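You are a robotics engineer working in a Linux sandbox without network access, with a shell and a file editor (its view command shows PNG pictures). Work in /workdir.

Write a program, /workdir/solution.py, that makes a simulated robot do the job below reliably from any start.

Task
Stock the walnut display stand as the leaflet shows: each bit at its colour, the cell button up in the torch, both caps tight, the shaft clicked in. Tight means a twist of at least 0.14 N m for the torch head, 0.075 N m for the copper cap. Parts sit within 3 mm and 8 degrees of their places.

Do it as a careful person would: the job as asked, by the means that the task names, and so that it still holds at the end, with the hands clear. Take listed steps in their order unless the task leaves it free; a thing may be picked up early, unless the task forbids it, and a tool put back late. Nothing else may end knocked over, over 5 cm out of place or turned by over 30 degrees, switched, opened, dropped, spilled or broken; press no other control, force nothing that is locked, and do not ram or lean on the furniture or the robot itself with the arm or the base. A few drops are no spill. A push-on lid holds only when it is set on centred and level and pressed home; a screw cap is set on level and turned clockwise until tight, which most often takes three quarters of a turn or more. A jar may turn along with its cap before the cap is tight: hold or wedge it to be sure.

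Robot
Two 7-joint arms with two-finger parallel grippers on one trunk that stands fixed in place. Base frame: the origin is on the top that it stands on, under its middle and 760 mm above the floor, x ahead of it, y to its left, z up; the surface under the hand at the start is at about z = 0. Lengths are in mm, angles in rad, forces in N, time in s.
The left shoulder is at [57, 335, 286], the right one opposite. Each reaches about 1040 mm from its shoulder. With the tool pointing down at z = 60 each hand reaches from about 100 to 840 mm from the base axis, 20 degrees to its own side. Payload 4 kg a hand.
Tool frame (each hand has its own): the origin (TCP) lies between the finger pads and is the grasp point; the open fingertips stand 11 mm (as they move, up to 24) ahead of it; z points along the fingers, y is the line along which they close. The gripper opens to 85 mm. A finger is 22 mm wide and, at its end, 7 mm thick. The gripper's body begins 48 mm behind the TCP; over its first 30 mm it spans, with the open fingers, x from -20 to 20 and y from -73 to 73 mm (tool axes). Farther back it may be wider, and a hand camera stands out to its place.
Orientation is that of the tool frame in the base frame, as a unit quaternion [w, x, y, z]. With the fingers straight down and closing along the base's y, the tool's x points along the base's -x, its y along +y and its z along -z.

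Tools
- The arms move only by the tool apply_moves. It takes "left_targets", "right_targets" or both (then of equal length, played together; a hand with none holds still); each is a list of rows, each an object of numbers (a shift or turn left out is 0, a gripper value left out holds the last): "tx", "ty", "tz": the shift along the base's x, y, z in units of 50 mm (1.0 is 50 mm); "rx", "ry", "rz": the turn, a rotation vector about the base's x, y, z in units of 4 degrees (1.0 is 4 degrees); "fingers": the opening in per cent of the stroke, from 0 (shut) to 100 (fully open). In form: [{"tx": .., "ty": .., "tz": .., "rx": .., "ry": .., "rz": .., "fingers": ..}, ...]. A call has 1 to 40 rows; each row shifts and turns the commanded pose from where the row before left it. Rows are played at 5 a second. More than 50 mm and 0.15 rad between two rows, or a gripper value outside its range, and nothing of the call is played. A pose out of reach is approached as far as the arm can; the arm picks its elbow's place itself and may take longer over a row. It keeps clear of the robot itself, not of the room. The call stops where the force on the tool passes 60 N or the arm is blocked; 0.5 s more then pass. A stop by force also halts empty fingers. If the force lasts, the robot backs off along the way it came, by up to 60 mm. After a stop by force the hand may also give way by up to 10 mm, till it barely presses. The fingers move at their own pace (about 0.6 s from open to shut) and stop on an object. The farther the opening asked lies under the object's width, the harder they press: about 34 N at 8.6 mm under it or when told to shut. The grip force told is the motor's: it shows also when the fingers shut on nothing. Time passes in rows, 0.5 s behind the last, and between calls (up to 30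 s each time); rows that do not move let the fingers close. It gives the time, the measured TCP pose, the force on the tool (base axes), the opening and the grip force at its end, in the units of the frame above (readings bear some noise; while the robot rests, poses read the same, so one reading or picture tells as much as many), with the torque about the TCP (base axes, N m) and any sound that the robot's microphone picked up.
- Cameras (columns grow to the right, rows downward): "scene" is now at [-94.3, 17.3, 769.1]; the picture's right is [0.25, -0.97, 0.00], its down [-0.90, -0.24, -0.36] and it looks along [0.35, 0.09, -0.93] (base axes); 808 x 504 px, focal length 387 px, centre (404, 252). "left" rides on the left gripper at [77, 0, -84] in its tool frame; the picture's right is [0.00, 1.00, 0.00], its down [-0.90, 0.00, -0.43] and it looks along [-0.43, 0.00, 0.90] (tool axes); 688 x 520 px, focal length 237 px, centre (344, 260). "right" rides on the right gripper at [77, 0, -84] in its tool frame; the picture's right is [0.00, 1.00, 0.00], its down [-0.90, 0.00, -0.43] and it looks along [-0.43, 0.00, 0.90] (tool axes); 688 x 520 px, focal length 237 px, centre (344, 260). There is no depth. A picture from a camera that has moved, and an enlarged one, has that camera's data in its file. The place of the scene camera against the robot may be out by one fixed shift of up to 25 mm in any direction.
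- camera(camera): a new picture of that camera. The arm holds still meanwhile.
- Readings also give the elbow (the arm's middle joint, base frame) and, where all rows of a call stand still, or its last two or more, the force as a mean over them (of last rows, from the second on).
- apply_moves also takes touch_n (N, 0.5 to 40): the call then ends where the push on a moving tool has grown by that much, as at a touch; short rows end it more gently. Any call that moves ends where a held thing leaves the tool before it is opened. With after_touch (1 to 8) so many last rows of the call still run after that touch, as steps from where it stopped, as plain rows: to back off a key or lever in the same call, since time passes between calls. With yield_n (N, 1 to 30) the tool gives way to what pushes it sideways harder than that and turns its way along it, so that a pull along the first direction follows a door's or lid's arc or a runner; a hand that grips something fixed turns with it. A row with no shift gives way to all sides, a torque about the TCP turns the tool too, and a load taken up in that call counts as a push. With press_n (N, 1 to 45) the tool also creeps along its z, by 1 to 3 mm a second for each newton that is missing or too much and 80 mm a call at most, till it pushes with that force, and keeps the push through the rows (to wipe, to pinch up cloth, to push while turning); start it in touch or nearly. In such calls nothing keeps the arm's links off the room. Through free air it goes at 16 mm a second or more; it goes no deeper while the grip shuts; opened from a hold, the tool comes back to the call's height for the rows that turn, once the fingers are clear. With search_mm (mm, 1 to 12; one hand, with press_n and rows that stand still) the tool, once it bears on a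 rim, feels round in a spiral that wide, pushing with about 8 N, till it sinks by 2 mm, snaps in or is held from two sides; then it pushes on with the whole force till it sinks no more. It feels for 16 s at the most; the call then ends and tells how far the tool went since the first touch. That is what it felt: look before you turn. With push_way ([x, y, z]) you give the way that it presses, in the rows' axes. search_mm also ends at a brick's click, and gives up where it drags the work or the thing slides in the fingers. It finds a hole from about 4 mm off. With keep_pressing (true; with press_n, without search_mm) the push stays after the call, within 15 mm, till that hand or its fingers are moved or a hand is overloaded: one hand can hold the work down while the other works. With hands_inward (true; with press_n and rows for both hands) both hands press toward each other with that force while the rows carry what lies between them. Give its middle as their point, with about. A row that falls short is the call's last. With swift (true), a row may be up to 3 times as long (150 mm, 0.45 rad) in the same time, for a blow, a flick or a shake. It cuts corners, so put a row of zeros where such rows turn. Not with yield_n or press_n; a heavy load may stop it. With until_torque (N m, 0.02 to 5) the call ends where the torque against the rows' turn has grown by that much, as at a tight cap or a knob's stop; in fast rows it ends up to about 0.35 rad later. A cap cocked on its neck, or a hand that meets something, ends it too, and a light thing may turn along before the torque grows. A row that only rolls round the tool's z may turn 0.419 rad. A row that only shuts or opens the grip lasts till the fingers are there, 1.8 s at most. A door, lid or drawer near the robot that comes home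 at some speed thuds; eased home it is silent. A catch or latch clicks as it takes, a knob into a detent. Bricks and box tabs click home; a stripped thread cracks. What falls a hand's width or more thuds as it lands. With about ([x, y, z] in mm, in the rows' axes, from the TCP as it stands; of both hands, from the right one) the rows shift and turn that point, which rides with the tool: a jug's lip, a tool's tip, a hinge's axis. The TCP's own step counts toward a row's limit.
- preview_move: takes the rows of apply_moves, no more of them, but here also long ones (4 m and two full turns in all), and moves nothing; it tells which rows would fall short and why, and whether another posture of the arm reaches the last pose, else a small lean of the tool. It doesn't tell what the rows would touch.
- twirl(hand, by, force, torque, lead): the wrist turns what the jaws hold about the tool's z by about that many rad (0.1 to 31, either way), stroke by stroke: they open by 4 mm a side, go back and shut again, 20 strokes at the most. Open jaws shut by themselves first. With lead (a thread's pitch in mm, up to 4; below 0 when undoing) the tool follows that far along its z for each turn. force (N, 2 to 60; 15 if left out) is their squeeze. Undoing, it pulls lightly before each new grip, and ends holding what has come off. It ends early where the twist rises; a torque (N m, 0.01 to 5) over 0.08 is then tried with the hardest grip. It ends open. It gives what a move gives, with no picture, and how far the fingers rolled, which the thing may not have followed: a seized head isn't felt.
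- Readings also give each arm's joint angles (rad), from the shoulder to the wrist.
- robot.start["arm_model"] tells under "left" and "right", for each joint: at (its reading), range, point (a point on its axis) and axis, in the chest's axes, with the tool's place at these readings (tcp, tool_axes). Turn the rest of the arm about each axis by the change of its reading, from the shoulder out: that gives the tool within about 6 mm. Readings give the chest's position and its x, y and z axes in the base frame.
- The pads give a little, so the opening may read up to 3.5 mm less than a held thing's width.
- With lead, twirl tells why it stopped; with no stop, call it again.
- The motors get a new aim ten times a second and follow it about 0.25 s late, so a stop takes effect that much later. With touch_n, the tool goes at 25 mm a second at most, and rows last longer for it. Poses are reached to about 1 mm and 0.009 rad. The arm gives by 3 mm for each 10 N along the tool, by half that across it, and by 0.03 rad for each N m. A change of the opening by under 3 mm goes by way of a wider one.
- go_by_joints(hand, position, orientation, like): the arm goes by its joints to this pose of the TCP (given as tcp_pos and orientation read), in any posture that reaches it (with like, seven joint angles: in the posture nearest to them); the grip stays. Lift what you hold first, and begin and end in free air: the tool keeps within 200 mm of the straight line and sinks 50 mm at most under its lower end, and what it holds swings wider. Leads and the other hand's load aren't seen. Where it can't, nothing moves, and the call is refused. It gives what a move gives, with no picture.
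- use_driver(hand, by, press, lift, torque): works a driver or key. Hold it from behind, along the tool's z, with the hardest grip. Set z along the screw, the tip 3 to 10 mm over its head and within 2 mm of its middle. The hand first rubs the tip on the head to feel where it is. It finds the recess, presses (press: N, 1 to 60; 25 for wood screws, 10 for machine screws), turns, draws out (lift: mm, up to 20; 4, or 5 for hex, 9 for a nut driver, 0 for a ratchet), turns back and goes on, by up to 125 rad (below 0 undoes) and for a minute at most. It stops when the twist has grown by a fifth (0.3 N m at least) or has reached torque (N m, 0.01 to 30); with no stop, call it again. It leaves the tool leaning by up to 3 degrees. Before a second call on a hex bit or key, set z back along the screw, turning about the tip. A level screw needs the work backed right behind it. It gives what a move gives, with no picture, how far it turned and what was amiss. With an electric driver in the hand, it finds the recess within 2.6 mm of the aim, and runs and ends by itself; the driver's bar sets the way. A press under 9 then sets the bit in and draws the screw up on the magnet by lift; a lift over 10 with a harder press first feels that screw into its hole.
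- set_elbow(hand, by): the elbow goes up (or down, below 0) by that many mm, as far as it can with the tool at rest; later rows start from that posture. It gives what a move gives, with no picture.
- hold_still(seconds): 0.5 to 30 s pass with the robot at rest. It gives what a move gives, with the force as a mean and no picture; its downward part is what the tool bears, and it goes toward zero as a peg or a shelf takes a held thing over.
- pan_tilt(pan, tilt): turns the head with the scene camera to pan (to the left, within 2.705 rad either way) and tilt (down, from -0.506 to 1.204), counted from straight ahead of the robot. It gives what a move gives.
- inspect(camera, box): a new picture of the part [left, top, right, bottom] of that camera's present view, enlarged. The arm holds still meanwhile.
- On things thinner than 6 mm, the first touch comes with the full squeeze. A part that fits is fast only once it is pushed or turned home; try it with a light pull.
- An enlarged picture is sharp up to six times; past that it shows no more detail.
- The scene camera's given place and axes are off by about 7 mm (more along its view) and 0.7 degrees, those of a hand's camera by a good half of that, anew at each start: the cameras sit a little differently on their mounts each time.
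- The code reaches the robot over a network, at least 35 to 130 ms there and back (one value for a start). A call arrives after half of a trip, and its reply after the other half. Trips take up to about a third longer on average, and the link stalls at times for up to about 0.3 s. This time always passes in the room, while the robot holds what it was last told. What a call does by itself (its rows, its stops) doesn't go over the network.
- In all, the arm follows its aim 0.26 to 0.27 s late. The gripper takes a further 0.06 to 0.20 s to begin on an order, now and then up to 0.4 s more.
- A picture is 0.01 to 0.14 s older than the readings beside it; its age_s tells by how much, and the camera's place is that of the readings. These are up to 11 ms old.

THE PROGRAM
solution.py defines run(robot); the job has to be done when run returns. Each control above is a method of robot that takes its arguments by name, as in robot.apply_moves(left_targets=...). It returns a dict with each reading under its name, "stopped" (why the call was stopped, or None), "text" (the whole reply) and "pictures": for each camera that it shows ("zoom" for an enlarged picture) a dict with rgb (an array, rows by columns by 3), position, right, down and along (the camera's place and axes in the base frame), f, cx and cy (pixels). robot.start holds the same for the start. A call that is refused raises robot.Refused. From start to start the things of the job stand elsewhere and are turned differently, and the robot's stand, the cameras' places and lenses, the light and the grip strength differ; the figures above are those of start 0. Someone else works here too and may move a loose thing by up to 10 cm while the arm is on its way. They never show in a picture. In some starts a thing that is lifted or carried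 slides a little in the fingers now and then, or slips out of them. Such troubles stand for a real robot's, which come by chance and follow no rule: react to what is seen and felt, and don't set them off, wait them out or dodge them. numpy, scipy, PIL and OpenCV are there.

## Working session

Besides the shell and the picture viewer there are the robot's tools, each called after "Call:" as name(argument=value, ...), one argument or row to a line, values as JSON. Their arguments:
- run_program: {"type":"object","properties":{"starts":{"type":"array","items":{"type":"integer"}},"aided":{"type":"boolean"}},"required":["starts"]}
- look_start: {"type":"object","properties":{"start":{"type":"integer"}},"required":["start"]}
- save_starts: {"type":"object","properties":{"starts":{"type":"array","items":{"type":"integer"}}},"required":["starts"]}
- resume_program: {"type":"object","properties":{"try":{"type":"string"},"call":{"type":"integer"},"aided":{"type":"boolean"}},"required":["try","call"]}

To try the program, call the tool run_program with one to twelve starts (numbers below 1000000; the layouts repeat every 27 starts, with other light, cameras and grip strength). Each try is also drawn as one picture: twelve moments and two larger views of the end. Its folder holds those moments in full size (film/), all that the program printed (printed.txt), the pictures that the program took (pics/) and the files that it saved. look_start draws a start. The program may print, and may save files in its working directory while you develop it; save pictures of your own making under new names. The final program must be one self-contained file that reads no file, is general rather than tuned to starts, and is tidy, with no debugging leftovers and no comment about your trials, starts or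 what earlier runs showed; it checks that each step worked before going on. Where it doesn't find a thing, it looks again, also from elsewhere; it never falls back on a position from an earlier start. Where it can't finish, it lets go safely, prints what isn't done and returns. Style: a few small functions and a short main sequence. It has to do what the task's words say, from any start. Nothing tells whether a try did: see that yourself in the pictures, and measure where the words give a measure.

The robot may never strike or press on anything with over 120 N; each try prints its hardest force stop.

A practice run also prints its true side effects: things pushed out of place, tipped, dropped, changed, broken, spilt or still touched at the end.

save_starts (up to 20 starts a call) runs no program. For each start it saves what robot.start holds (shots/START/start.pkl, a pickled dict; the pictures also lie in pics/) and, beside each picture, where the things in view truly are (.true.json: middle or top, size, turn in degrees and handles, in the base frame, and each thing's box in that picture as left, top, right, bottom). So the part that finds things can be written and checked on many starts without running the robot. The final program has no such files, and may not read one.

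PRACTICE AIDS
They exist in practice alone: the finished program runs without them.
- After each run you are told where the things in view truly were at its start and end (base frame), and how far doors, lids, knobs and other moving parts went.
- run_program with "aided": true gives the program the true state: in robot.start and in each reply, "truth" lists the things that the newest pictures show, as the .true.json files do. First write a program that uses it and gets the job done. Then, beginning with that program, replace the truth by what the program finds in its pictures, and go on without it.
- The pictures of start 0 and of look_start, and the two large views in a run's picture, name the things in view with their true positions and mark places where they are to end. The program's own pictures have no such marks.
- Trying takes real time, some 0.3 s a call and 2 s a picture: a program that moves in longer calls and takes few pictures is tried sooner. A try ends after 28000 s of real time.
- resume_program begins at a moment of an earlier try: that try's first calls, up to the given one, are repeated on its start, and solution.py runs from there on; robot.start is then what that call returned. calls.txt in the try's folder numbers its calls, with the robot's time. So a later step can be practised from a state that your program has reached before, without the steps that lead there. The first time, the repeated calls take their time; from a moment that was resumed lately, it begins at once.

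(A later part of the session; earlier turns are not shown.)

```bash
cd /workdir; sed -n 1,329p dev/src/b_vision.py
```

```text
# ---------------------------------------------------------------- vision

def reported_pose(picture):
    axes = np.c_[picture["right"], picture["down"], picture["along"]]
    return rigid(picture["position"], Rotation.from_matrix(axes).as_rotvec())


class View:
    """A picture of a hand's camera."""

    def __init__(self, picture, lens, opening):
        self.focal, self.centre = picture["f"], np.array([picture["cx"], picture["cy"]]) - 0.5
        self.reported, self.lens, self.opening = reported_pose(picture), lens, round(opening)
        self.rgb = cv2.GaussianBlur(np.asarray(picture["rgb"], np.float32), (0, 0), 0.8)
        self.size = np.array(self.rgb.shape[1::-1])

    @property
    def tool(self):
        return self.lens.tool_at(self.reported)

    @property
    def eye(self):
        return self.tool @ self.lens.pose

    def project(self, points):
        seen = apply(inv(self.eye), points)
        return self.centre + self.focal * seen[..., :2] / np.maximum(seen[..., 2:], 10)

    def shows(self, point, margin=0):
        return np.all(np.abs(self.project(point) - self.size / 2) < self.size / 2 - margin)

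    def spots(self, z):
        """The points at height z that the pixels show."""
        slopes = (np.indices(self.size).T - self.centre) / self.focal
        rays = np.insert(slopes, 2, 1, axis=2) @ self.eye[:3, :3].T
        return self.eye[:3, 3] + rays * (z - self.eye[2, 3]) / rays[..., 2:]

    def sample(self, image, pixels):
        flat = pixels.reshape(len(pixels), -1, 2).astype(np.float32)
        values = cv2.remap(image, flat, None, cv2.INTER_LINEAR, borderMode=cv2.BORDER_REPLICATE)
        return values.reshape(pixels.shape[:-1] + image.shape[2:])

    def mask(self, solids, grow=0):
        """The pixels that convex solids cover."""
        mask = np.zeros(self.rgb.shape[:2], np.uint8)
        for solid in solids:
            depths = apply(inv(self.eye), solid)[:, 2] - 15
            near, far = np.nonzero((depths[:, None] <= 0) & (depths > 0))
            cuts = solid[near] + (solid[far] - solid[near]) * (depths[near] / (depths[near] - depths[far]))[:, None]
            if depths.max() > 0:
                pixels = self.project(np.vstack([solid[depths > 0], cuts]))
                cv2.fillConvexPoly(mask, cv2.convexHull(np.round(pixels * 4).astype(np.int32)), 1, shift=2)
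        widen = cv2.dilate if grow > 0 else cv2.erode
        return widen(mask, np.ones((2 * abs(grow) + 1,) * 2, np.uint8)) > 0

    def covers(self, mask, pixels):
        """Which pixels lie under the mask or outside the picture."""
        inside = np.clip(pixels, 4, self.size - 5)
        column, row = np.round(inside).astype(int).T
        return mask[row, column] | np.any(inside != pixels, axis=1)

    def robot(self):
        """The robot's own solids that may be in view."""
        return [apply(self.tool, corners.reshape(-1, 3)) for corners, _ in hand_solids(self.opening)[:10]] + TRUNK


def solids_of(things):
    return [apply(thing.pose, solid) for thing in things for solid in thing.solids]


def board_solids(things):
    return solids_of(thing for thing in things if thing.lines and not isinstance(thing, Part))


def sides_of(loops):
    """The straight pieces of closed lines, as pairs of ends."""
    return np.vstack([np.empty((0, 2, 3)), *(np.stack([loop, np.roll(loop, -1, 0)], 1) for loop in loops)])


def dotted(sides, step):
    """Points along straight pieces, and the pieces' directions."""
    spans = sides[:, 1] - sides[:, 0]
    ends = np.cumsum(norm(spans, axis=1))
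    marks = np.arange(step / 2, ends.max(initial=0), step)
    side = np.searchsorted(ends, marks)
    directions = unit(spans[side])
    return sides[side, 1] - (ends[side] - marks)[:, None] * directions, directions


def prism_edges(solid, eye):
    """The edges of a prism that face an eye; of a round one's sides, only the two outermost."""
    low, high = np.split(solid, 2)
    axis = high.mean(0) - low.mean(0)
    front = np.sum(np.cross(np.roll(low, -1, 0) - low, high - low) * (eye - low), axis=1) > 0
    upright = front | np.roll(front, 1) if len(low) <= 6 else front != np.roll(front, 1)
    return np.vstack([sides_of([low])[front | (axis @ (eye - low[0]) < 0)],
                      sides_of([high])[front | (axis @ (eye - high[0]) > 0)], np.stack([low, high], 1)[upright]])


def faces_eye(loop, eye):
    """Whether an eye looks at a closed line from its own side, and not just along it."""
    height = eye[2] - loop[:, 2].max() if loop[:, 2].any() else -eye[2]
    return height > 0.22 * norm(eye - loop.mean(0))


def behind(view, board, points):
    """Which points the face of the stand, a tray or the leaflet hides."""
    face = apply(board.pose, (board.lines + board.holes)[0])
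    normal = np.cross(face[1] - face[0], face[2] - face[1])
    beyond = ((points - face[0]) @ normal) * ((view.eye[:3, 3] - face[0]) @ normal) < 0
    return beyond & view.covers(view.mask([face]), view.project(points)) if beyond.any() else beyond


def may_hide(part, thing, eye):
    """Whether a part may be in front of a thing."""
    if not isinstance(thing, Part):
        return True
    if part.parent is thing:
        return part.heights.max() > thing.heights.max()
    return part is not thing.parent and norm(part.middle - eye) < norm(thing.middle - eye)


def visible_edges(view, thing, others):
    """Points on the thing's edges that the view shows: own place, direction, and whether a hole's."""
    where, eye, is_part = thing.pose, view.eye[:3, 3], isinstance(thing, Part)
    own_eye, step = apply(inv(where), eye), 1.2 if is_part else 2.5
    groups = [(*dotted(sides_of([loop for loop in loops if faces_eye(loop, own_eye)]), step), is_hole)
              for loops, is_hole in ((thing.lines, False), (thing.holes, True))]
    solids = sorted(thing.solids, key=lambda solid: abs(solid[:, 2].mean() - own_eye[2])) if is_part else []
    for k, solid in enumerate(solids):
        points, directions = dotted(prism_edges(solid, own_eye), step)
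        front = view.mask([apply(where, nearer) for nearer in solids[:k]], -1)
        shown = ~view.covers(front, view.project(apply(where, points)))
        groups.append((points[shown], directions[shown], False))
    points, directions = (np.vstack([group[k] for group in groups]) for k in (0, 1))
    is_hole = np.repeat([group[2] for group in groups], [len(group[0]) for group in groups])
    placed = apply(where, points)
    nearer = [other for other in others if isinstance(other, Part) and may_hide(other, thing, eye)]
    hidden = view.covers(view.mask(view.robot() + solids_of(nearer), 4), view.project(placed))
    for other in others if is_part else ():
        if not isinstance(other, Part):
            hidden |= behind(view, other, placed)
        elif other is thing.parent:
            hidden |= placed[:, 2] < other.heights.max()
    return points[~hidden], directions[~hidden], is_hole[~hidden]


def edge_strength(inner, outer, brightness, is_hole):
    """How marked the steps between pairs of colours are; at a hole's rim, only steps out of the dark."""
    step = (outer - inner) / np.sqrt(brightness + 15)
    grey = step.mean(2, keepdims=True)
    return np.where(is_hole[:, None], np.sqrt(3) * grey[..., 0], norm(grey + 2 * (step - grey), axis=2))


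def bearings(view, thing, points, directions):
    """For points on edges: the picture's directions along and across, and its pixels per mm."""
    placed = apply(thing.pose, points)
    along = unit(view.project(apply(thing.pose, points + directions)) - view.project(placed))
    return along, np.c_[-along[:, 1], along[:, 0]], view.focal / apply(inv(view.eye), placed)[:, 2]


class Match:
    """The edges in a picture that lie within reach of a thing's own."""

    def __init__(self, view, thing, others, reach):
        self.view, self.thing = view, thing
        points, directions, is_hole = visible_edges(view, thing, others)
        self.count, self.points, self.clarity = len(points), points[:0], np.zeros(0)
        if self.count < 8:
            return
        pixels = view.project(apply(thing.pose, points))
        along, outward, scale = bearings(view, thing, points, directions)
        steps = np.arange(-int(2 * reach * np.median(scale)) - 3, int(2 * reach * np.median(scale)) + 4) / 2
        strip = sum(view.sample(view.rgb, (pixels + k * along)[:, None] + steps[:, None] * outward[:, None])
                    for k in (-2, -1, 0, 1, 2)) / 5
        slope = edge_strength(strip[:, :-2], strip[:, 2:], strip.mean((1, 2), keepdims=True), is_hole)
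        steps = steps[1:-1]
        peak = (slope * np.exp(-0.5 * (steps / scale[:, None] / reach) ** 2))[:, 1:-1].argmax(1) + 1
        before, top, after = (slope[np.arange(len(peak)), peak + k] for k in (-1, 0, 1))
        offset = steps[peak] + np.clip(0.25 * (before - after) / np.minimum(before - 2 * top + after, -1e-6), -0.5, 0.5)
        found = (top >= before) & (top >= after) & (top > 0.15)
        self.points, self.outward, self.scale = points[found], outward[found], scale[found]
        self.pixels = (pixels + offset[:, None] * outward)[found]
        self.clarity = top[found] / (top[found] + 0.6)

    def errors(self):
        """How far the model's edges are from the picture's."""
        if not len(self.points):
            return np.zeros(0)
        pixels = self.view.project(apply(self.thing.pose, self.points))
        return np.sum((pixels - self.pixels) * self.outward, axis=1) / self.scale


def adjust(pairs, unknowns, others, reaches, matches=None):
    """Moves things till their edges fall on those in the pictures.

    pairs are (view, thing); unknowns are (thing, axes to move in, spread along and about each).
    Matches that are given serve for the first round.
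    """
    starts = [thing.pose for thing, _, _ in unknowns]
    spreads = np.concatenate([spread for _, _, spread in unknowns]).astype(float)
    free, moves = spreads > 0, np.zeros(len(spreads))

    def move(values):
        moves[free] = values
        for (thing, axes, _), start, by in zip(unknowns, starts, moves.reshape(-1, 6)):
            thing.put(thing.parent, axes @ rigid(by[:3], by[3:] * DEG) @ inv(axes) @ start)

    def errors(values):
        move(values)
        off = np.concatenate([match.errors() * match.clarity for match in matches]) / (0.2 * reach)
        return np.r_[np.sign(off) * np.sqrt(np.log1p(off ** 2)), values / spreads[free]]

    for reach in reaches:
        matches = matches or [Match(view, thing, others, reach) for view, thing in pairs]
        move(least_squares(errors, moves[free], max_nfev=8).x)
        matches = None


def tally(views, things, others):
    """How many points on the things' visible edges the pictures bear out, and how many there are."""
    total = count = 0
    for view, thing in itertools.product(views, things):
        match = Match(view, thing, others, 1.5)
        if len(match.points):
            total += np.sum(match.clarity / (1 + (match.errors() * match.scale / (1 + 0.3 * match.scale)) ** 4))
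        count += match.count
    return total, count


def support(views, things, others):
    """The share of the things' visible edges that the pictures bear out, from 0 to 1."""
    total, count = tally(views, things, others)
    return total / (count + 10)


def hunt(views, thing, others, shifts, yaws=(0,)):
    """Gives a thing that one of the shifts and turns at which the pictures show most of its edges."""
    start, centre = thing.pose, rigid(apply(thing.pose, thing.solids[0].mean(0)))
    grain, fits = np.sort(norm(shifts - shifts[0], axis=1))[1], []
    for yaw in yaws:
        thing.put(thing.parent, centre @ pose(yaw=yaw) @ inv(centre) @ start)
        votes, count = -norm(shifts, axis=1) / 100, 10
        for view in views:
            points, directions, is_hole = visible_edges(view, thing, others)
            if len(points):
                _, outward, scale = bearings(view, thing, points, directions)
                pixels = view.project(apply(thing.pose, points)[:, None] + shifts)
                across = (outward * np.maximum(0.6 * grain * scale, 1)[:, None])[:, None]
                inner, outer = view.sample(view.rgb, pixels - across), view.sample(view.rgb, pixels + across)
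                strength = np.maximum(edge_strength(inner, outer, outer.mean(2, keepdims=True), is_hole), 0)
                votes, count = votes + np.sum(strength / (strength + 2), axis=0), count + len(points)
        fits.append((votes.max() / count, rigid(shifts[votes.argmax()]) @ thing.pose))
    thing.put(thing.parent, max(fits, key=lambda fit: fit[0])[1])


def slide(views, thing, others, reaches, spread=20, riders=(), lift=0):
    """Fits a thing that may have shifted and turned a little on the level, or seem lifted; gives its support."""
    centre = apply(thing.pose, thing.solids[0].mean(0))
    turning = spread * 50 / np.ptp(solids_of([thing])[0][:, :2], axis=0).max()
    adjust(list(itertools.product(views, [thing, *riders])),
           [(thing, rigid(centre), (spread, spread, lift, 0, 0, turning))], others, reaches)
    return support(views, [thing, *riders], others)


def refit(views, part, others, reach):
    """Fits a part that is within reach of where it is thought to be; gives its support."""
    yaws = (0,) if part.parent else range(-9, 10, 3)
    hunt(views, part, others, level(np.mgrid[-9:10, -9:10].reshape(2, -1).T * reach / 9, 0), yaws)
    return slide(views, part, others, (1.2, 0.8), 2 if part.parent is None else 0.7)


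def refit_loose(view, part, others):
    """The same for a loose part, which is also tried end for end and rolled over."""
    start, lowest, fits = part.pose, part.heights.min(), []
    rolls = (0, 90, 180, 270) if part.faces == 2 else (0, 30) if part.faces == 6 and abs(start[2, 2]) < 0.5 else (0,)
    for flip, roll in itertools.product((0, 180), rolls):
        part.local = start @ part.lookalike(flip, roll)
        part.local = raised(part.local, lowest - part.heights.min())
        score = refit([view], part, others, 7)
        total, count = tally([view], [part], others)
        doubt = 1.6 if fits and score < 0.45 else 1.07 if flip or roll > 30 else 1
        fits.append(((total - 0.15 * count) / doubt, score, part.local))
    _, score, part.local = max(fits, key=lambda fit: fit[0])
    return score


def fit_load(view, part, others, may_slide):
    """Fits a held part that may have swung a little, or slid down, between the pads; gives its support."""
    before, across = part.local, view.tool[:3, 1]
    along = unit([0, 0, 1] - across[2] * across)
    axes = rigid(view.tool[:3, 3])
    axes[:3, :3] = np.c_[np.cross(across, along), across, along]
    gripped = part.heights.max() - apply(view.tool, hand_points(view.opening))[:, 2].min()
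    swing = 0 if part.torque else 0.4   # the pads keep a cap more level than a picture can tell

    def fit(spread):
        adjust([(view, part)], [(part, axes, (0.4, 0.2, spread, swing / 2, swing, 0))], others, (1.2, 0.8))
        return support([view], [part], others)

    score = fit(0.2)
    steady, part.local = blend(before, part.local, 0.6), before
    if may_slide:
        hunt([view], part, others, np.outer(np.arange(4, -np.clip(gripped, 4, 45), -0.5), along))
    if not may_slide or fit(1) < score + 0.1:
        part.local = steady
    return support([view], [part], others)


def fit_roll(view, part, others, may_slide):
    """The same, also for a hexagonal part that is held by its corners and so may have rolled."""
    before, fits = part.local, []
    by_corners = part.faces == part.turns == 6 and np.ptp(part.solids[0] @ before[1, :3]) > 1.03 * part.size[1]
    for roll in range(-30, 30, 5) if by_corners else (0,):
        part.local = before @ pose(yaw=roll)
        fits.append((fit_load(view, part, others, may_slide) - 0.07 * bool(roll), part.local))
    part.local = max(fits, key=lambda fit: fit[0])[1]


def fit_swing(view, part, others):
    """Finds how far a held part has swung between the pads, by where its colour ends at its lower end."""
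    pivot = view.tool @ pose(z=fingertip(view.opening) - 9)
    points = apply(part.pose, visible_edges(view, part, others)[0])
    lowest = part.heights.min()
    points = points[points[:, 2] < lowest + 1.2]
    if len(points) < 4 or pivot[2, 3] - lowest < 25:
        return

    def tones(swing, heights):
```

```bash
cd /workdir; cat dev/src/c_motion.py; cat dev/hook.py; cat dev/rec.py; cat dev/ed.py
```

```text
# ---------------------------------------------------------------- moving a hand

SLIDE = 33  # how far a load may slide down between the pads on its way


def path(start, end, step=40, whole_turns=0):
    """Poses from start to end, a row apart: a straight line, a swing of the tool's z and a roll."""
    axis = np.cross(start[:3, 2], end[:3, 2])
    swing = unit(axis) * np.arctan2(norm(axis), start[:3, 2] @ end[:3, 2])
    roll = turn_of(inv(rigid(turn=swing) @ start) @ end)[2] + 2 * np.pi * whole_turns
    shift = (end - start)[:3, 3]
    count = int(np.ceil(max(norm(shift) / step, np.hypot(norm(swing), roll) / 0.145) - 0.01))
    poses = []
    for share in np.arange(1, count + 1) / max(count, 1):
        poses.append(rigid(turn=swing * share) @ start @ rigid(turn=(0, 0, roll * share)))
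        poses[-1][:3, 3] = start[:3, 3] + shift * share
    return poses


def rows_through(poses):
    keys = "tx", "ty", "tz", "rx", "ry", "rz"
    return [dict(zip(keys, map(float, [*(b - a)[:3, 3] / 50, *turn_of(b @ inv(a)) / (4 * DEG)])))
            for a, b in zip(poses, poses[1:])]


class Hand:
    """One arm with its gripper and camera.

    pose is where the tool is. aim is where its rows count from: the robot does not tell it, and
    the tool scatters round it, the more so after long rows, so it is averaged over the moves since a stop.
    """

    def __init__(self, robot, side):
        self.robot, self.side, self.sign = robot, side, 1 if side == "left" else -1
        self.lens = Lens(side + " camera", local=LENS)
        self.parking = pose(290, 520 * self.sign, 330, 150 * self.sign) @ DOWN
        self.reply, self.parked = robot.start, False
        self.load, self.hold, self.span = None, None, 0     # the part held; its pose and width as it was gripped
        self.pose, self.aim, self.moves, self.heard = self.measured, self.measured, 0, ""
        self.lens.compare(reported_pose(robot.start["pictures"][side]), self.measured)

    def reading(self, name):
        return self.reply[f"{self.side}_{name}"]

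    @property
    def measured(self):
        w, *xyz = self.reading("orientation")
        return rigid(self.reading("tcp_pos"), Rotation.from_quat([*xyz, w]).as_rotvec())

    @property
    def opening(self):
        return self.reading("opening")

    def call(self, control, stride=20, **arguments):
        """Uses a control that ends with a step of about that stride; tells why it stopped, if it did."""
        try:
            self.reply = getattr(self.robot, control)(**arguments)
        except self.robot.Refused as refusal:
            self.aim, self.moves = self.pose, 1
            return str(refusal)
        before, self.pose = self.pose, self.measured
        self.heard += self.reply.get("heard") or ""
        if self.reply["stopped"] or not self.is_at(self.aim):
            self.aim, self.moves = self.pose, 1
        elif norm((self.pose - before)[:3, 3]) > 2:
            weight = 1 / (1 + (stride / 20) ** 2)
            self.moves = min(self.moves + weight, 8)
            self.aim = blend(self.aim, self.pose, weight / self.moves)
        self.check_load()
        return self.reply["stopped"]

    def rows(self, rows, **guard):
        stride = 50 * norm([rows[-1].get(key, 0) for key in ("tx", "ty", "tz")])
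        return self.call("apply_moves", stride, **{self.side + "_targets": rows}, **guard)

    def play(self, poses, opening=None, **guard):
        """Goes through poses; tells why it stopped, if it did."""
        for first in range(0, len(poses), 40):
            stretch = poses[first:first + 40]
            rows, self.aim = rows_through([self.aim, *stretch]), stretch[-1]
            if opening is not None:
                rows[len(rows) // 2]["fingers"] = min(opening / 0.85, 100)
            reason = self.rows(rows, **guard)
            if reason or not self.is_at(stretch[-1]):
                return reason
        return None

    def move(self, target, step=40, **guard):
        return self.play(path(self.aim, target, step), **guard)

    def grip(self, opening):
        self.rows([{"fingers": min(opening / 0.85, 100)}])

    def check_load(self):
        """Notes the loss of what the hand should hold."""
        if self.load and self.opening < self.span / 2:
            part, self.load = self.load, None
            part.last, part.parent, part.local = part.middle, None, None
            raise Mishap(f"the {part.name} slipped out of the fingers")

    def is_at(self, target):
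        off = inv(target) @ self.measured
        return norm(off[:3, 3]) < 6 and norm(turn_of(off)) < 0.04

    def preview(self, poses):
        return self.robot.preview_move(**{self.side + "_targets": rows_through([self.aim, *poses])})["text"]

    def can_reach(self, target, opening=85):
        """Whether the robot knows a posture that takes the tool there, clear of its own body."""
        poses = path(self.aim, raised(target, 120), whole_turns=self.way_round(target))[::-4][::-1]
        text = self.preview([*poses, target])
        if "fall short" in text and self.opening > opening + 3:
            self.grip(opening)  # the preview goes by the fingers as they are
            return self.can_reach(target)
        return "fall short" not in text or "another" in text

    def by_joints(self, target):
        """Goes to a pose in free air and takes the usual posture there."""
        *xyz, w = Rotation.from_matrix(target[:3, :3]).as_quat()
        self.aim, self.moves = target, 8
        self.call("go_by_joints", hand=self.side, position=target[:3, 3].tolist(),
                  orientation=[float(value) for value in (w, *xyz)],
                  like=unwound(posture(self.sign, target)).tolist())

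    def is_contorted(self):
        """Whether the elbow or the wrist has strayed from the usual posture."""
        off = np.abs(self.reading("joint angles") - unwound(posture(self.sign, self.measured)))
        return (norm(self.reading("elbow") - elbow_for(self.sign, self.measured)) > 160
                or np.any(off[:6] > [1.6, 0.7, 1.6, 0.7, 1.6, 0.7]))

    def way_round(self, target):
        """The whole turns to add to the shortest roll so that the wrist stays within its range."""
        wanted = self.sign * (posture(self.sign, target)[6] - self.reading("joint angles")[6])
        return round((wanted - turn_of(inv(self.pose) @ target)[2]) / (2 * np.pi))

    def picture(self, box):
        picture = self.robot.inspect(camera=self.side, box=[int(round(side)) for side in box])["pictures"]["zoom"]
        self.lens.compare(reported_pose(picture), self.measured)
        view = View(picture, self.lens, self.opening)
        self.pose = view.tool
        return view

    def look(self, point, half_width):
        """An enlarged picture of what lies round a point."""
        camera = self.robot.start["pictures"][self.side]
        x, y, z = apply(inv(self.measured @ self.lens.pose), point)
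        size = np.array(camera["rgb"].shape[1::-1])
        half = size / 2 * np.clip(2 * camera["f"] * half_width / z / size[0], 1 / 6, 0.99)
        centre = np.clip([camera["cx"] + camera["f"] * x / z, camera["cy"] + camera["f"] * y / z], half, size - half)
        return self.picture([*centre - half, *centre + half])


def route(hand, target, obstacles):
    """Poses along a low way over to a target that keeps the hand and its load clear of everything."""
    points = hand_points(round(hand.opening))[::3]
    if hand.load:
        slid = raised(hand.pose @ hand.load.local, 10 - SLIDE)
        points = np.vstack([points, apply(inv(hand.pose) @ slid, hand.load.corners)])
    heights = np.array([hand.aim[2, 3], target[2, 3]])
    start, end = raised(hand.aim, heights.min() - heights[0]), raised(target, heights.min() - heights[1])
    straight = [start, *path(start, end, 30 if hand.load else 38, hand.way_round(target))]
    shares, sideways = np.linspace(0, 1, len(straight)), unit(np.cross((end - start)[:3, 3], [0, 0, 1]))
    ways = []
    for bulge in (0, -40, 40, -80, 80) if len(straight) > 4 else (0,):
        poses = [rigid(bulge * np.sin(np.pi * share) * sideways) @ where for share, where in zip(shares, straight)]
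        rise = obstacles.headroom(np.vstack([apply(where, points) for where in poses]))
        rises = np.interp(shares, (0, 1), np.maximum(heights - heights.min(), rise))
        poses = [raised(where, by) for where, by in zip(poses, rises)]
        if not bulge or min(slack(hand.sign, where) for where in poses) > 0.15:
            gap = obstacles.clearance(np.vstack([apply(where, points) for where in poses]))
            ways.append((max(rise, 0) * bool(hand.load) + abs(bulge) / 3 - 10 * gap, poses))
    return min(ways, key=lambda way: way[0])[1]


def glide(hand, target, obstacles, opening=None):
    """Takes a hand up, over and down to a pose by rows; tells whether it got there."""
    corners = [hand.aim, *route(hand, target, obstacles), target]
    hand.play([where for start, end in zip(corners, corners[1:]) for where in path(start, end, 45)], opening)
    return hand.is_at(target)


def travel(bench, hand, target, opening=None):
    """Takes a hand to a pose in free air, changing the arm's posture where it is in the way."""
    if hand.parked:
        hand.parked, hand.moves = False, 0.2
    obstacles = bench.obstacles()
    if hand.is_contorted():
        hand.move(raised(route(hand, target, obstacles)[0], 70))
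        hand.by_joints(hand.aim)
    if glide(hand, target, obstacles, opening):
        return
    way = route(hand, target, obstacles)
    up, over = (raised(end, max(way[0][2, 3], way[-1][2, 3]) + 90 - end[2, 3]) for end in (hand.aim, target))
    hand.move(up)
    hand.by_joints(over)
    if not hand.is_at(over):
        glide(hand, raised(hand.parking, 70), obstacles)
        hand.by_joints(hand.aim)
    if not glide(hand, target, obstacles, opening):
        bench.failures.append((hand, target, 10))
        raise Mishap(f"the {hand.side} hand cannot get there")


# ================================================================ development hook
import pickle as _pk, json as _json, os as _os, time as _time, traceback as _tb, io as _io
np.set_printoptions(suppress=True, linewidth=250, precision=2)
_CFG = {}
#CFG
_S = dict(n=0, clock=0, log=None, rec=[], bench=None, depth=0, truth={}, armed=None, dropped=set(), imgs={})
def _log(*a):
    if _S['log']: _print(f"[{_S['n']:3d} {_S['clock']:6.1f}]", *a, file=_S['log'], flush=True)
def _p(T):
    if T is None: return 'None'
    tilt = np.arccos(np.clip(T[2, 2], -1, 1)) / DEG
    if 10 < tilt < 170: return f"({T[0,3]:.1f},{T[1,3]:.1f},{T[2,3]:.1f} z>{np.arctan2(T[1,2],T[0,2])/DEG:.0f} t{tilt:.1f} r{np.arctan2(T[2,1],-T[2,0])/DEG:.0f})"
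    return f"({T[0,3]:.1f},{T[1,3]:.1f},{T[2,3]:.1f} y{np.arctan2(-T[0,1],T[1,1])/DEG:.1f} t{tilt:.1f})"
def _tr(part):
    key = {'cell': 'purple cell', 'pen': 'pocket pen', 'pry bar': 'mini pry bar'}.get(part.name, part.name)
    t = next((v for k, v in _S['truth'].items() if k.endswith(key)), None)
    if not t or part.local is None: return ''
    return f" TRUE off {part.middle - t['centre']} tilt {t['tilt']} yaw {t['yaw']}"
class _Rec:
    def __init__(s, robot): s._r = robot; s.start = robot.start; s.Refused = robot.Refused
    def __getattr__(s, name):
        def f(**kw):
            side = kw.get('hand') or kw.get('camera') or ('left' if 'left_targets' in kw else 'right')
            rows = kw.get(side + '_targets', [])
            if name == 'apply_moves' and _S['armed'] and len(rows) >= 4 and 'touch_n' not in kw:
                span, _S['armed'] = _S['armed'], None; k = int(_S['rng'].integers(1, len(rows) - 1))
                rows = [dict(r) for r in rows[:k + 2]]; rows[k]['fingers'] = min((span + 12) / .85, 100)
                _log('FORCED DROP'); f(**{side + '_targets': rows}); r = f(**{side + '_targets': [{'fingers': 0}]}); r['stopped'] = 'drop'; return r
            try: r = getattr(s._r, name)(**kw)
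            except s.Refused as e:
                _log('REFUSED', name, str(e)[:300]); raise
            _S['n'] += 1; _S['clock'] = r.get('clock', _S['clock'])
            tr = r.get('truth')
            for t in (tr.get('things', []) if isinstance(tr, dict) else tr or []): _S['truth'][t['name']] = t
            q = dict(r); q['pictures'] = {k: {**v, 'rgb': cv2.imencode('.png', np.asarray(v['rgb']))[1]} for k, v in r.get('pictures', {}).items()}
            if _S.get('recf'): _pk.dump((name, kw, q), _S['recf']); _S['recf'].flush()
            if name == 'preview_move':
                if 'short' in r['text']: _log('preview', r['text'][:420])
            elif name != 'inspect':
                extra = [l for l in r['text'].split('\n') if not l.startswith(('left_', 'right_', 'chest', 'head', 'clock', 'left j', 'right j', 'truth'))]
                _log('  ', side[0], name[:5], len(rows), {k: v for k, v in kw.items() if k in ('touch_n', 'press_n', 'search_mm', 'by', 'torque')} or '', r[side + '_tcp_pos'], 'F', r[side + '_ft_force'], 'o', r[side + '_opening'], 'j7', round(r[side + '_joint angles'][6], 1), ' | '.join(extra).split('; the commanded pose')[0].replace('the force on the tool changed by as much as was asked', 'TOUCH')[:330])
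            return r
        return f
_QUIET = ('find_board', 'examine', 'slide', 'refit', 'fit_load', 'fit_roll')
def _wrap(name, show, before=None):
    f = globals()[name]
    def g(*a, **k):
        if before: before(*a, **k)
        t = _time.process_time(); _S['depth'] += name in _QUIET
        try: r = f(*a, **k)
        finally: _S['depth'] -= name in _QUIET
        if _S['depth'] == 0 and show and (m := show(r, *a, **k)): _log(name, m, f'{_time.process_time()-t:.1f}s')
        return r
    g.__wrapped__ = f; globals()[name] = g
_wrap('find_board', lambda r, v, t, *a, **k: f'{t.name} {r:.2f} {_p(t.local)}')
_wrap('slide', lambda r, v, t, *a, **k: f'{t.name} {r:.2f} {_p(t.pose)}')
_wrap('refit', lambda r, v, t, *a, **k: f'{t.name} {r:.2f} {_p(t.pose)}{_tr(t)}')
_wrap('support', lambda r, v, t, *a, **k: f'{[x.name for x in t][:2]} {r:.2f}' if len(v) == 1 else None)
_wrap('fit_freely', None)
_wrap('examine', lambda r, c, v, t, s, o: f'{t.name} {r:.2f} sup {support(v,[t],o):.2f} views {len(v)} {_p(t.pose)}{_tr(t)}')
_wrap('settle', lambda r, b, t: f'{t.name} {t.parent and t.parent.name} {_p(t.pose)}{_tr(t)}')
_wrap('leads_for', lambda r, c, t, *a: f'{t.name} {np.round(r).astype(int).tolist()}')
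_wrap('plan_move', lambda r, b, t: 'none' if r is None else f'{t.name} {r.hand.side} cost {r.cost:.1f} pick{_p(t.pose@r.grip.tool)} put{_p(r.goal.pose@r.grip.tool)} span {r.grip.span:.1f} to {r.goal.parent and r.goal.parent.name} drop {r.goal.drop:.0f}')
_wrap('insert', lambda r, b, h, g, tool: f'{h.load.name} {r} off {(h.measured-tool)[:3,3]} depth {g.depth}')
_wrap('set_on', lambda r, b, h, g, tool: f'{h.load.name} {r} off {(h.measured-tool)[:3,3]}')
def _b4(v, p, *a): _S['was'] = p.pose
_wrap('fit_load', None)
_wrap("fit_swing", lambda r, v, p, o: f"{p.name} moved {v.tool[:3,:3].T@(p.pose-_S['was'])[:3,3]}" if np.abs(p.pose-_S['was']).max() > 1e-6 else None, _b4)
_wrap('take_aim', lambda r, *a: _p(r))
_wrap('match_bits', lambda r, b, _: [(p.name, p.nest[:2], p.colour and round(p.colour[0])) for p in b.parts[10:16]])
_wrap('calibrate', lambda r, b, v: f'{r} {_p(b.stand.local)} ' + ' '.join(f'{(inv(LENS)@h.lens.local)[:3,3]}{turn_of(inv(LENS)@h.lens.local)/DEG}' for h in b.hands))
def _arm(bench, hand, goal):
    k = bench.parts.index(hand.load)
    if k in _CFG.get('drop', ()) and k not in _S['dropped']: _S['dropped'].add(k); _S['armed'] = hand.span
_wrap('put', None, _arm)
def _snap(bench, part, title='====='):
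    _log(title, part.name)
    if not _S.get('recf'): return
    class P(_pk.Pickler):
        def persistent_id(s, o):
            if isinstance(o, np.ndarray) and o.shape == (520, 688, 3):
                if id(o) not in _S['imgs']:
                    _S['imgs'][id(o)] = (o, f"img{len(_S['imgs'])}.npy"); np.save('snap/' + _S['imgs'][id(o)][1], o.astype(np.float16))
                return _S['imgs'][id(o)][1]
            return 'robot' if isinstance(o, _Rec) else o.__name__ if isinstance(o, type) and o.__name__ in _CLS else None
    _os.makedirs('snap', exist_ok=True)
    with open(f"snap/{_S['n']}.pkl", 'wb') as f: P(f).dump((bench, bench.parts.index(part)))
_CLS = ('Bench', 'Hand', 'Thing', 'Part', 'Lens', 'View')
_wrap('stock', None, _snap)
_wrap('survey', None, lambda b, w, *a: _snap(b, w[0], '--- survey'))
def _load(path, robot):
    class U(_pk.Unpickler):
        def persistent_load(s, i): return robot if i == 'robot' else np.load(_os.path.dirname(path) + '/' + i).astype(np.float32) if i.endswith('.npy') else globals()[i]
    bench, k = U(open(path, 'rb')).load()
    for part, new in zip(bench.parts, make_parts(bench.stand, *bench.trays)):
        for key, value in vars(new).items():
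            if key not in ('parent', 'local', 'tray', 'holder', 'nest', 'colour', 'last'): setattr(part, key, value)
    bench.leaflet.solids = make_leaflet().solids
    return bench, k
_run, _print = run, print
def print(*a, **k):
    if 'file' in k: return _print(*a, **k)
    _log('PRINT', *a)
    if 'drop' in _CFG and 'slipped' in str(a[0]): return
    _print(f"{_S['clock']:.0f}s", *a); _S['bad'] = _S.get('bad', 0) + 1
    if _S['bad'] >= _CFG.get('maxbad', 99): raise RuntimeError('too many mishaps')
def run(robot):
    _S['log'] = open('log.txt', 'w'); _S['recf'] = open('rec.pkl', 'wb'); rr = _Rec(robot); t0 = _time.time()
    _pk.dump(('start', {}, dict(robot.start)), _S['recf'])
    _S['rng'] = np.random.default_rng(int(np.asarray(robot.start['pictures'].get('left', {'rgb': 0})['rgb']).sum()) + _CFG.get('seed', 0))
    if isinstance(_CFG.get('drop'), int): _CFG['drop'] = list(_S['rng'].choice(18, _CFG['drop'], replace=False))
    try:
        if robot.start['clock'] > 0:
            bench, k = _load(_CFG['snap'], rr); _S['n'] = int(_CFG['snap'].split('/')[-1][:-4])
            rr.start = dict(robot.start); rr.start['pictures'] = _pk.load(open('/workdir/shots/0/start.pkl', 'rb'))['pictures']
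            todo = _CFG.get('only', range(k, 18))
        elif 'only' in _CFG:
            bench = Bench(rr); get_bearings(bench); todo = _CFG['only']
        else: _run(rr); todo = None
        if todo is not None:
            if 'exp' in _CFG: exec(open('/workdir/dev/' + _CFG['exp']).read(), globals()); experiment(bench)
            for k in todo: stock(bench, bench.parts[k])
            _snap(bench, bench.parts[-1])
    except Exception as e:
        _log(_tb.format_exc()); _print(repr(e)[:150])
    _log('real', round(_time.time() - t0), 'cpu', round(_time.process_time()))
_wrap('fit_roll', lambda r, v, p, o, *a: f"fit_load {p.name} {support.__wrapped__([v],[p],o):.2f} moved {v.tool[:3,:3].T@(p.pose-_S['was'])[:3,3]} {v.tool[:3,:3].T@turn_of(p.pose@inv(_S['was']))/DEG}", _b4)
_wrap('refit_loose', lambda r, v, t, *a: f'{t.name} {r:.2f} {_p(t.pose)}')
# offline access to a run's record
import pickle,sys,time
exec(open('/workdir/solution.py').read())
from mont import mont
print=_print; _CFG.clear()
class R: pass
def load(run):
    out=[]; f=open(f'/workdir/runs/{run}/rec.pkl','rb')
    while True:
        try: out.append(pickle.load(f))
        except EOFError: break
    return [o for o in out if not isinstance(o[2],str)]
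def bench_of(rec):
    r=R(); r.start=rec[0][2]; return Bench(r)
def view_of(rec,n,b):
    name,kw,rep=rec[n]; side=kw['camera']; hand=next(h for h in b.hands if h.side==side)
    k=n-1
    while k>0 and not (rec[k][0] not in('inspect','preview_move') and (rec[k][1].get('hand')==side or side+'_targets' in rec[k][1])): k-=1
    hand.reply=rec[k][2]; pic=dict(rep['pictures']['zoom']); pic['rgb']=cv2.imdecode(pic['rgb'],1)
    hand.lens.compare(reported_pose(pic),hand.measured); v=View(pic,hand.lens,hand.opening); hand.pose=v.tool; v.raw=pic['rgb']; return v
def pics(rec): return [n for n,r in enumerate(rec) if r[0]=='inspect']
def snap(run,n):
    r=R(); return _load(f'/workdir/runs/{run}/snap/{n}.pkl',r)[0]
def draw(v,things,others=(),k=1):
    im=cv2.resize(v.raw,None,fx=k,fy=k,interpolation=cv2.INTER_CUBIC)
    for t in things:
        p,_,h=visible_edges(v,t,list(others))
        for (x,y),hh in zip(v.project(apply(t.pose,p)),h): cv2.circle(im,(int(((x+.5)*k-.5)*16),int(((y+.5)*k-.5)*16)),10,(0,255,255) if hh else (255,0,255),-1,cv2.LINE_AA,4)
    return im
def crop(v,p,o=(),S=400,span=None,also=()):
    x,y=v.project(p.middle); s=v.focal/norm(v.eye[:3,3]-p.middle); k=S/(s*(span or max(p.length*.9,50)))
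    return cv2.warpAffine(draw(v,[p,*also],o,k=k),np.float32([[1,0,S/2-x*k],[0,1,S/2-y*k]]),(S,S))
def held(run):
    """(part name, view, nominal part) for the first put-hover picture of every part in a run"""
    import re
    rec=load(run); log=open(f'/workdir/runs/{run}/log.txt').read().split('\n'); sn=sorted(int(f[:-4]) for f in _os.listdir(f'/workdir/runs/{run}/snap')); out=[]; seen=set()
    for l in log:
        m=re.match(r'\[ *(\d+) .*fit_load ([a-z ]+) \d',l)
        if m and m[2] not in seen:
            seen.add(m[2]); n=int(m[1]); b=snap(run,max(s for s in sn if s<n)); p=next(q for q in b.parts if q.name==m[2])
            new=next(q for q in make_parts(b.stand,*b.trays) if q.name==p.name); p.solids,p.lines,p.holes=new.solids,new.lines,new.holes
            v=view_of(rec,n,b); h=next(h for h in b.hands if h.side==rec[n][1]['camera'])
            g=max(k for k in range(n) if rec[k][0]=='apply_moves' and [r.get('fingers') for r in rec[k][1].get(h.side+'_targets',[])]==[0])
            i=max(k for k in range(g) if rec[k][0]=='inspect'); vi=view_of(rec,i,b); car=p.parent or p; sight(b,vi,car)
            h.reply=rec[g][2]; loc=inv(h.measured)@p.pose; loc[1,3]=0; h.pose=v.tool; p.parent,p.local=h,loc
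            out.append((p,v,b))
    return out
def snaps(run): return sorted(int(f[:-4]) for f in _os.listdir(f'/workdir/runs/{run}/snap') if f.endswith('.pkl'))
class Stop(BaseException): pass
class Fake:
    """gives the recorded replies in turn; state(n, fn) hooks can look at the bench"""
    class Refused(Exception): pass
    def __init__(s,rec,n,stop): s.rec,s.n,s.stop=rec,n,stop; s.start=rec[0][2]
    def __getattr__(s,name):
        def f(**kw):
            if s.n>=s.stop: raise Stop()
            if name=='preview_move' and s.rec[s.n+1][0]!=name: return {'text':''}
            while s.rec[s.n+1][0]=='preview_move' and name!='preview_move': s.n+=1
            moves=('apply_moves','go_by_joints','twirl')
            if name=='inspect':
                while s.rec[s.n+1][0]!='inspect':
                    s.n+=1; a,k,r=s.rec[s.n]
                    for h in _S['bench'].hands if a in moves else ():
                        if k.get('hand')==h.side or h.side+'_targets' in k: h.reply=r; h.aim=h.pose=h.measured
            if name in moves and s.rec[s.n+1][0]=='inspect': return next(r for a,_,r in s.rec[s.n::-1] if a in moves)
            s.n+=1; a,_,r=s.rec[s.n]; _S['n']=s.n
            r=dict(r); r['pictures']={k:{**v,'rgb':cv2.imdecode(v['rgb'],1)} for k,v in r['pictures'].items()}
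            tr=r.get('truth') or {}
            for t in (tr.get('things',[]) if isinstance(tr,dict) else tr): _S['truth'][t['name']]=t
            return r
        return f
_vi=View.__init__
def _vinit(s,picture,*a): _vi(s,picture,*a); s.raw=np.asarray(picture['rgb'])
View.__init__=_vinit
def replay(run,n,stop,log=False):
    rec=load(run); fake=Fake(rec,n,stop); b,k=_load(f'/workdir/runs/{run}/snap/{n}.pkl',fake)
    _S['log']=sys.stdout if log else None; _S['bench']=b
    try:
        for p in b.parts[k:]: stock(b,p)
    except Stop: pass
    _S['log']=None
    return b
def after(name,fn):
    f=globals()[name]
    def g(*a,**k): r=f(*a,**k); fn(r,*a,**k); return r
    globals()[name]=g
def sub(f,a,b,n=1):
    p='/workdir/dev/src/'+next(x for x in __import__('os').listdir('/workdir/dev/src') if x.startswith(f)); s=open(p).read()
    assert s.count(a)>=1,(f,a); assert n==0 or s.count(a)==n,(f,a,s.count(a)); open(p,'w').write(s.replace(a,b))
def func(f,name,new):
    """replace the top-level def/class `name` (with its decorators) by new"""
    import re
    p='/workdir/dev/src/'+next(x for x in __import__('os').listdir('/workdir/dev/src') if x.startswith(f)); s=open(p).read()
    m=re.search(r'^(@.*\n)*(def|class) '+name+r'\b',s,re.M); assert m,name
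    e=re.search(r'\n\n\n(?=\S)',s[m.end():]); end=m.end()+e.end() if e else len(s)
    new=new.strip('\n'); open(p,'w').write(s[:m.start()]+(new+('\n\n\n' if e else '\n') if new else '')+s[end:])
```

```bash
cd /workdir/dev; ./build.sh "{}"; cp ../solution.py /tmp/dev_solution.py; cp bak/solution031.py ../solution.py; sed -i "s|exec(open('/workdir/solution.py').read())|exec(open('/workdir/dev/devbuild.py').read())|" rec.py; cat > build.sh <<'E'
#!/bin/bash
# usage: build.sh [clean | off | python dict]   (off: only the offline dev build)
cd /workdir/dev; cat src/[a-z]_*.py > main.py
(cat main.py; cat hook.py) > devbuild.py
if [ "$1" = clean ]; then cp main.py ../solution.py; elif [ "$1" != off ]; then (cat main.py; sed "s|^#CFG|_CFG = ${1:-{\}}|" hook.py) > ../solution.py; fi
python3 -m py_compile devbuild.py ../solution.py && wc -l main.py
E
./build.sh off; cmp ../solution.py bak/solution031.py && echo clean; cat t58.py; cat t4.py; cat t53.py; cat lh; grep -l "solution.py" *.py; ls ../runs | tr '\n' ' ' | cut -c1-3000; df -h /workdir | tail -1
```

```text
2128 main.py
2128 main.py
clean
# true / false finds: support now and in the first views
from rec import *
import re,glob
for run in sys.argv[1:]:
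    rec=load(run); log=open(f'/workdir/runs/{run}/log.txt').read().split('\n'); sn=snaps(run); cache={}; seen=set()
    for l in log:
        m=re.match(r'\[ *(\d+) .*examine ([a-z ]+) ([\d.]+) sup ([\d.]+) views (\d) \(([-\d.]+),([-\d.]+),([-\d.]+) (?:z>([-\d]+) t([\d.]+) r([-\d]+)|y([-\d.]+) t([\d.]+))\)(?: TRUE off \[(.*?)\])?',l)
        if not m or int(m[1])<60: continue
        n=max(s for s in sn if s<int(m[1])); xyz=[float(m[k]) for k in (6,7,8)]
        key=(m[2],round(xyz[0]/30),round(xyz[1]/30))
        if key in seen: continue
        seen.add(key)
        if n not in cache:
            b=snap(run,n); cache={n:(b,[view_of(rec,k,b) for k in [k for k in pics(rec) if k>n][:6]])}
        b,views=cache[n]; p=next(q for q in b.parts if q.name==m[2]); p.parent=p.local=None; o=b.things()
        cues=cues_for(b,p,views,b.first_views)
        p.local=pose(*xyz,float(m[9]),float(m[10]))@pose(yaw=float(m[11])) if m[9] else pose(*xyz,float(m[12]),0 if float(m[13])<90 else 180)
        off=norm(np.array(m[14].split(),float)) if m[14] else -1
        print('T' if 0<=off<12 else 'F' if off>0 else '?',run[-3:],m[1],m[2][-8:],m[3],'sup',m[4],'nov %.2f now %.2f then %.2f d %d'%(outline_scores(cues,p,p.pose[None,:3,:3],p.middle[None],1.2)[0],support(views,[p],o),support(b.first_views,[p],o),-1 if p.last is None else norm((p.middle-p.last)[:2])),flush=True)
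# offline planning check on all true layouts
import sys,pickle,time
exec(open('/workdir/solution.py').read())
TR=pickle.load(open('truth.pkl','rb'))
NM={'torch barrel':'torch barrel','driver handle':'driver handle','copper capsule':'copper capsule','cell':'purple cell'}
class R: pass
def setup(n):
    r=R(); r.start=pickle.load(open(f'/workdir/shots/{n}/start.pkl','rb')); b=Bench(r); T=TR[n]; b.clutter=np.zeros(GROUND.shape[:2])
    f=lambda k: pose(*T[k]['centre'][:2],yaw=T[k]['yaw'])
    b.stand.local=f('walnut display stand'); b.trays[0].local=f('brass compass')@pose(34,56); b.trays[1].local=f('bit rail')@pose(0,63)
    b.leaflet.local=pose(*(np.round((b.trays[0].local[:2,3]+[107,255]-[30,0])/50)*50+[30,0]),yaw=-90)
    for p in b.parts[:4]:
        t=T[NM[p.name]]
        if t['tilt']>30: p.put(None,pose(*t['centre'][:2],p.size[1]/2,t['yaw']+90,90)@pose(yaw=90,z=-p.size[2]/2))
        elif t['foot_top_z'][0]==5: p.parent,p.local=p.tray,pose(*p.nest)
        else: p.put(None,f(NM[p.name]))
    return b
make_room=lambda b,h: None
Hand.can_reach=lambda s,t,o=85: True
def chain(b,p):
    o=''
    for k in range(5):
        try: pl=plan_move(b,p)
        except Mishap: pl=None
        if pl is None: o+="NONE"; break
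        L=[np.arccos(-(e@pl.grip.tool)[2,2])/DEG for e in (p.pose,pl.goal.pose)]
        o+=f"{pl.hand.side[0]}{L[0]:.0f}"+(f"/{L[1]:.0f}" if abs(L[0]-L[1])>1 else '')+(f'[{pl.cost:.0f}]' if pl.cost>12 else '')+('d' if pl.goal.cost==8 else '')
        for h in b.hands: h.parked=h is not pl.hand
        pl.hand.reply={**pl.hand.reply,pl.hand.side+'_joint angles':posture(pl.hand.sign,pl.goal.pose@pl.grip.tool)}
        p.parent,p.local=pl.goal.parent,pl.goal.local
        if p.parent is p.holder: return o
        o+='>'+('nest' if p.parent else f'{p.middle[:2].round().astype(int)}u{p.upset(p.pose[2])}')+'>'
    p.parent,p.local=p.holder,pose(*p.seat); return o
if __name__=='__main__':
  for n in map(int,sys.argv[1:]):
    b=setup(n); t=time.time()
    _print(n,' '.join(chain(b,p) for p in b.parts),round(time.time()-t))
# t53.py out cols run:n ...   raw pictures side by side
import pickle,cv2,numpy as np,sys
def load(run):
    out=[]; f=open(f'/workdir/runs/{run}/rec.pkl','rb')
    while True:
        try: out.append(pickle.load(f))
        except EOFError: break
    return out
R={}; ims=[]; cols=int(sys.argv[1])
for a in sys.argv[2:]:
    r,ns=a.split(':'); r=r.replace('s','_start'); rec=load(r)
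    for n in ns.split(','):
        n=str(max(k for k in range(int(n)+1) if rec[k][0]=='inspect'))
        im=cv2.imdecode(rec[int(n)][2]['pictures']['zoom']['rgb'],1)[...,::-1].copy(); cv2.putText(im,a.split(':')[0]+':'+n,(5,20),0,.6,(255,255,255),2); ims.append(im)
while len(ims)%cols: ims.append(ims[0]*0)
m=np.vstack([np.hstack(ims[i:i+cols]) for i in range(0,len(ims),cols)])
k=min(1,1600/m.shape[1]); cv2.imwrite('/tmp/m.png',cv2.resize(m,None,fx=k,fy=k,interpolation=cv2.INTER_AREA))
#!/bin/bash
# high-level log
W=${W:-190} /workdir/dev/lg "$@" | grep -v '\] [lr] \(apply\|[0-9]\|go_by\)' | grep -v 'preview\|find_board stand\|slide \(beige\|grey\|leaflet\|stand\) *t*r*a*y* 0.[3-9]\|take_aim'
t4.py
003_start0 004_start0 005_start0 006_start0 007_start0 008_start0 009_start0 009_start1 009_start16 009_start2 009_start21 009_start22 009_start3 009_start5 009_start6 010_start21 010_start22 010_start24 010_start3 010_start6 010_start8 011_start0 012_start0 013_start0 014_start0 015_start0 016_start0 016_start1 016_start7 016_start9 017_start27 017_start29 017_start30 017_start31 017_start32 017_start33 017_start35 017_start37 017_start43 017_start47 017_start48 017_start49 018_start20 018_start21 018_start3 018_start6 019_start0 019_start20 019_start5 019_start6 020_start55 020_start61 020_start63 020_start65 021_start0 021_start63 021_start65 022_start0 023_start66 023_start70 023_start71 023_start73 023_start75 023_start77 023_start78 023_start79 024_start101 024_start102 024_start105 024_start67 024_start68 024_start69 024_start72 024_start80 024_start84 024_start87 024_start93 024_start98 025_start110 025_start112 025_start117 025_start129 025_start156 025_start98 026_start135 026_start136 026_start139 026_start140 026_start142 026_start145 026_start146 026_start151 026_start154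 026_start157 026_start158 026_start183 027_start151 028_start139 028_start151 028_start154 028_start158 028_start164 028_start165 028_start168 028_start170 028_start171 028_start182 028_start186 028_start187 029_start135 029_start158 029_start164 029_start186 030_start135 030_start158 030_start164 030_start186 031_start189 031_start192 031_start195 031_start199 031_start200 031_start205 031_start206 031_start208 031_start209 031_start210 031_start212 031_start213 032_start190 032_start191 032_start193 032_start194 032_start196 032_start197 032_start198 032_start201 032_start202 032_start203 032_start204 032_start207 033_start190 033_start191 033_start193 033_start194 033_start196 033_start197 033_start198 033_start201 033_start202 033_start203 033_start204 033_start207 034_start197 035_start197 036_start197 037_start197 
/dev/vda        252G   12G   70G  15% /
```

```bash
cd /workdir/dev; sed -i "s|/workdir/solution.py|/workdir/dev/devbuild.py|" t4.py; (python3 t4.py $(seq 0 13) > /tmp/t4a_old.txt 2>&1 &) ; (python3 t4.py $(seq 14 26) > /tmp/t4b_old.txt 2>&1 &); for s in 196 197 201 202 203 204; do echo == $s; cat ../runs/033_start$s/printed.txt | cut -c1-120; done
```

```text
== 196
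699s pen: the pen is not where it was
921s pry bar: the pry bar had to be pushed clear
994s pry bar: the pry bar is where no hand can get at it
1136s pry bar: the pry bar had to be pushed clear
1250s pry bar: the pry bar had to be pushed clear
1326s pry bar: the pry bar is where no hand can get at it
1418s pry bar: the pry bar is where no hand can get at it
1512s pry bar: the pry bar is where no hand can get at it
1610s pry bar: the pry bar is where no hand can get at it
1732s pry bar: the pry bar had to be pushed clear
1844s pry bar: the pry bar had to be pushed clear
1917s pry bar: the pry bar is where no hand can get at it
2067s Not seen so far: bit rail
2108s Not seen so far: bit rail
RuntimeError('too many mishaps')
== 197
1038s yellow bit: the yellow bit had to be pushed clear
1109s yellow bit: the yellow bit is where no hand can get at it
1207s yellow bit: the yellow bit is where no hand can get at it
1306s yellow bit: the yellow bit is where no hand can get at it
1455s yellow bit: the yellow bit had to be pushed clear
1518s yellow bit: the yellow bit is where no hand can get at it
1617s yellow bit: the yellow bit is where no hand can get at it
1716s yellow bit: the yellow bit is where no hand can get at it
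1815s yellow bit: the yellow bit is where no hand can get at it
1919s yellow bit: the yellow bit is where no hand can get at it
2020s yellow bit: the yellow bit is where no hand can get at it
2207s Not done: yellow bit
== 201
952s Not seen so far: orange bit
992s Not seen so far: orange bit
1517s white bit: the white bit is not where it was
1575s Not seen so far: white bit
1602s Not seen so far: white bit
1731s Not seen so far: white bit
1787s Not done: white bit
== 202
1021s Not seen so far: white bit
1058s Not seen so far: white bit
1189s Not seen so far: white bit
1252s Not done: white bit
== 203
893s pry bar: the pry bar is where no hand can get at it
977s pry bar: the pry bar is where no hand can get at it
1548s The stand is stocked.
== 204
651s extension shaft: the extension shaft had to be pushed clear
757s extension shaft: the extension shaft was missed by the fingers
816s Not seen so far: extension shaft
849s Not seen so far: extension shaft
1079s extension shaft: the extension shaft was missed by the fingers
1154s Not seen so far: extension shaft
1181s Not seen so far: extension shaft
1361s extension shaft: the extension shaft was missed by the fingers
1423s Not seen so far: extension shaft
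1453s Not seen so far: extension shaft
1583s Not seen so far: extension shaft
1718s pry bar: the pry bar is where no hand can get at it
1798s pry bar: the pry bar is where no hand can get at it
1885s pry bar: the pry bar is where no hand can get at it
RuntimeError('too many mishaps')
```

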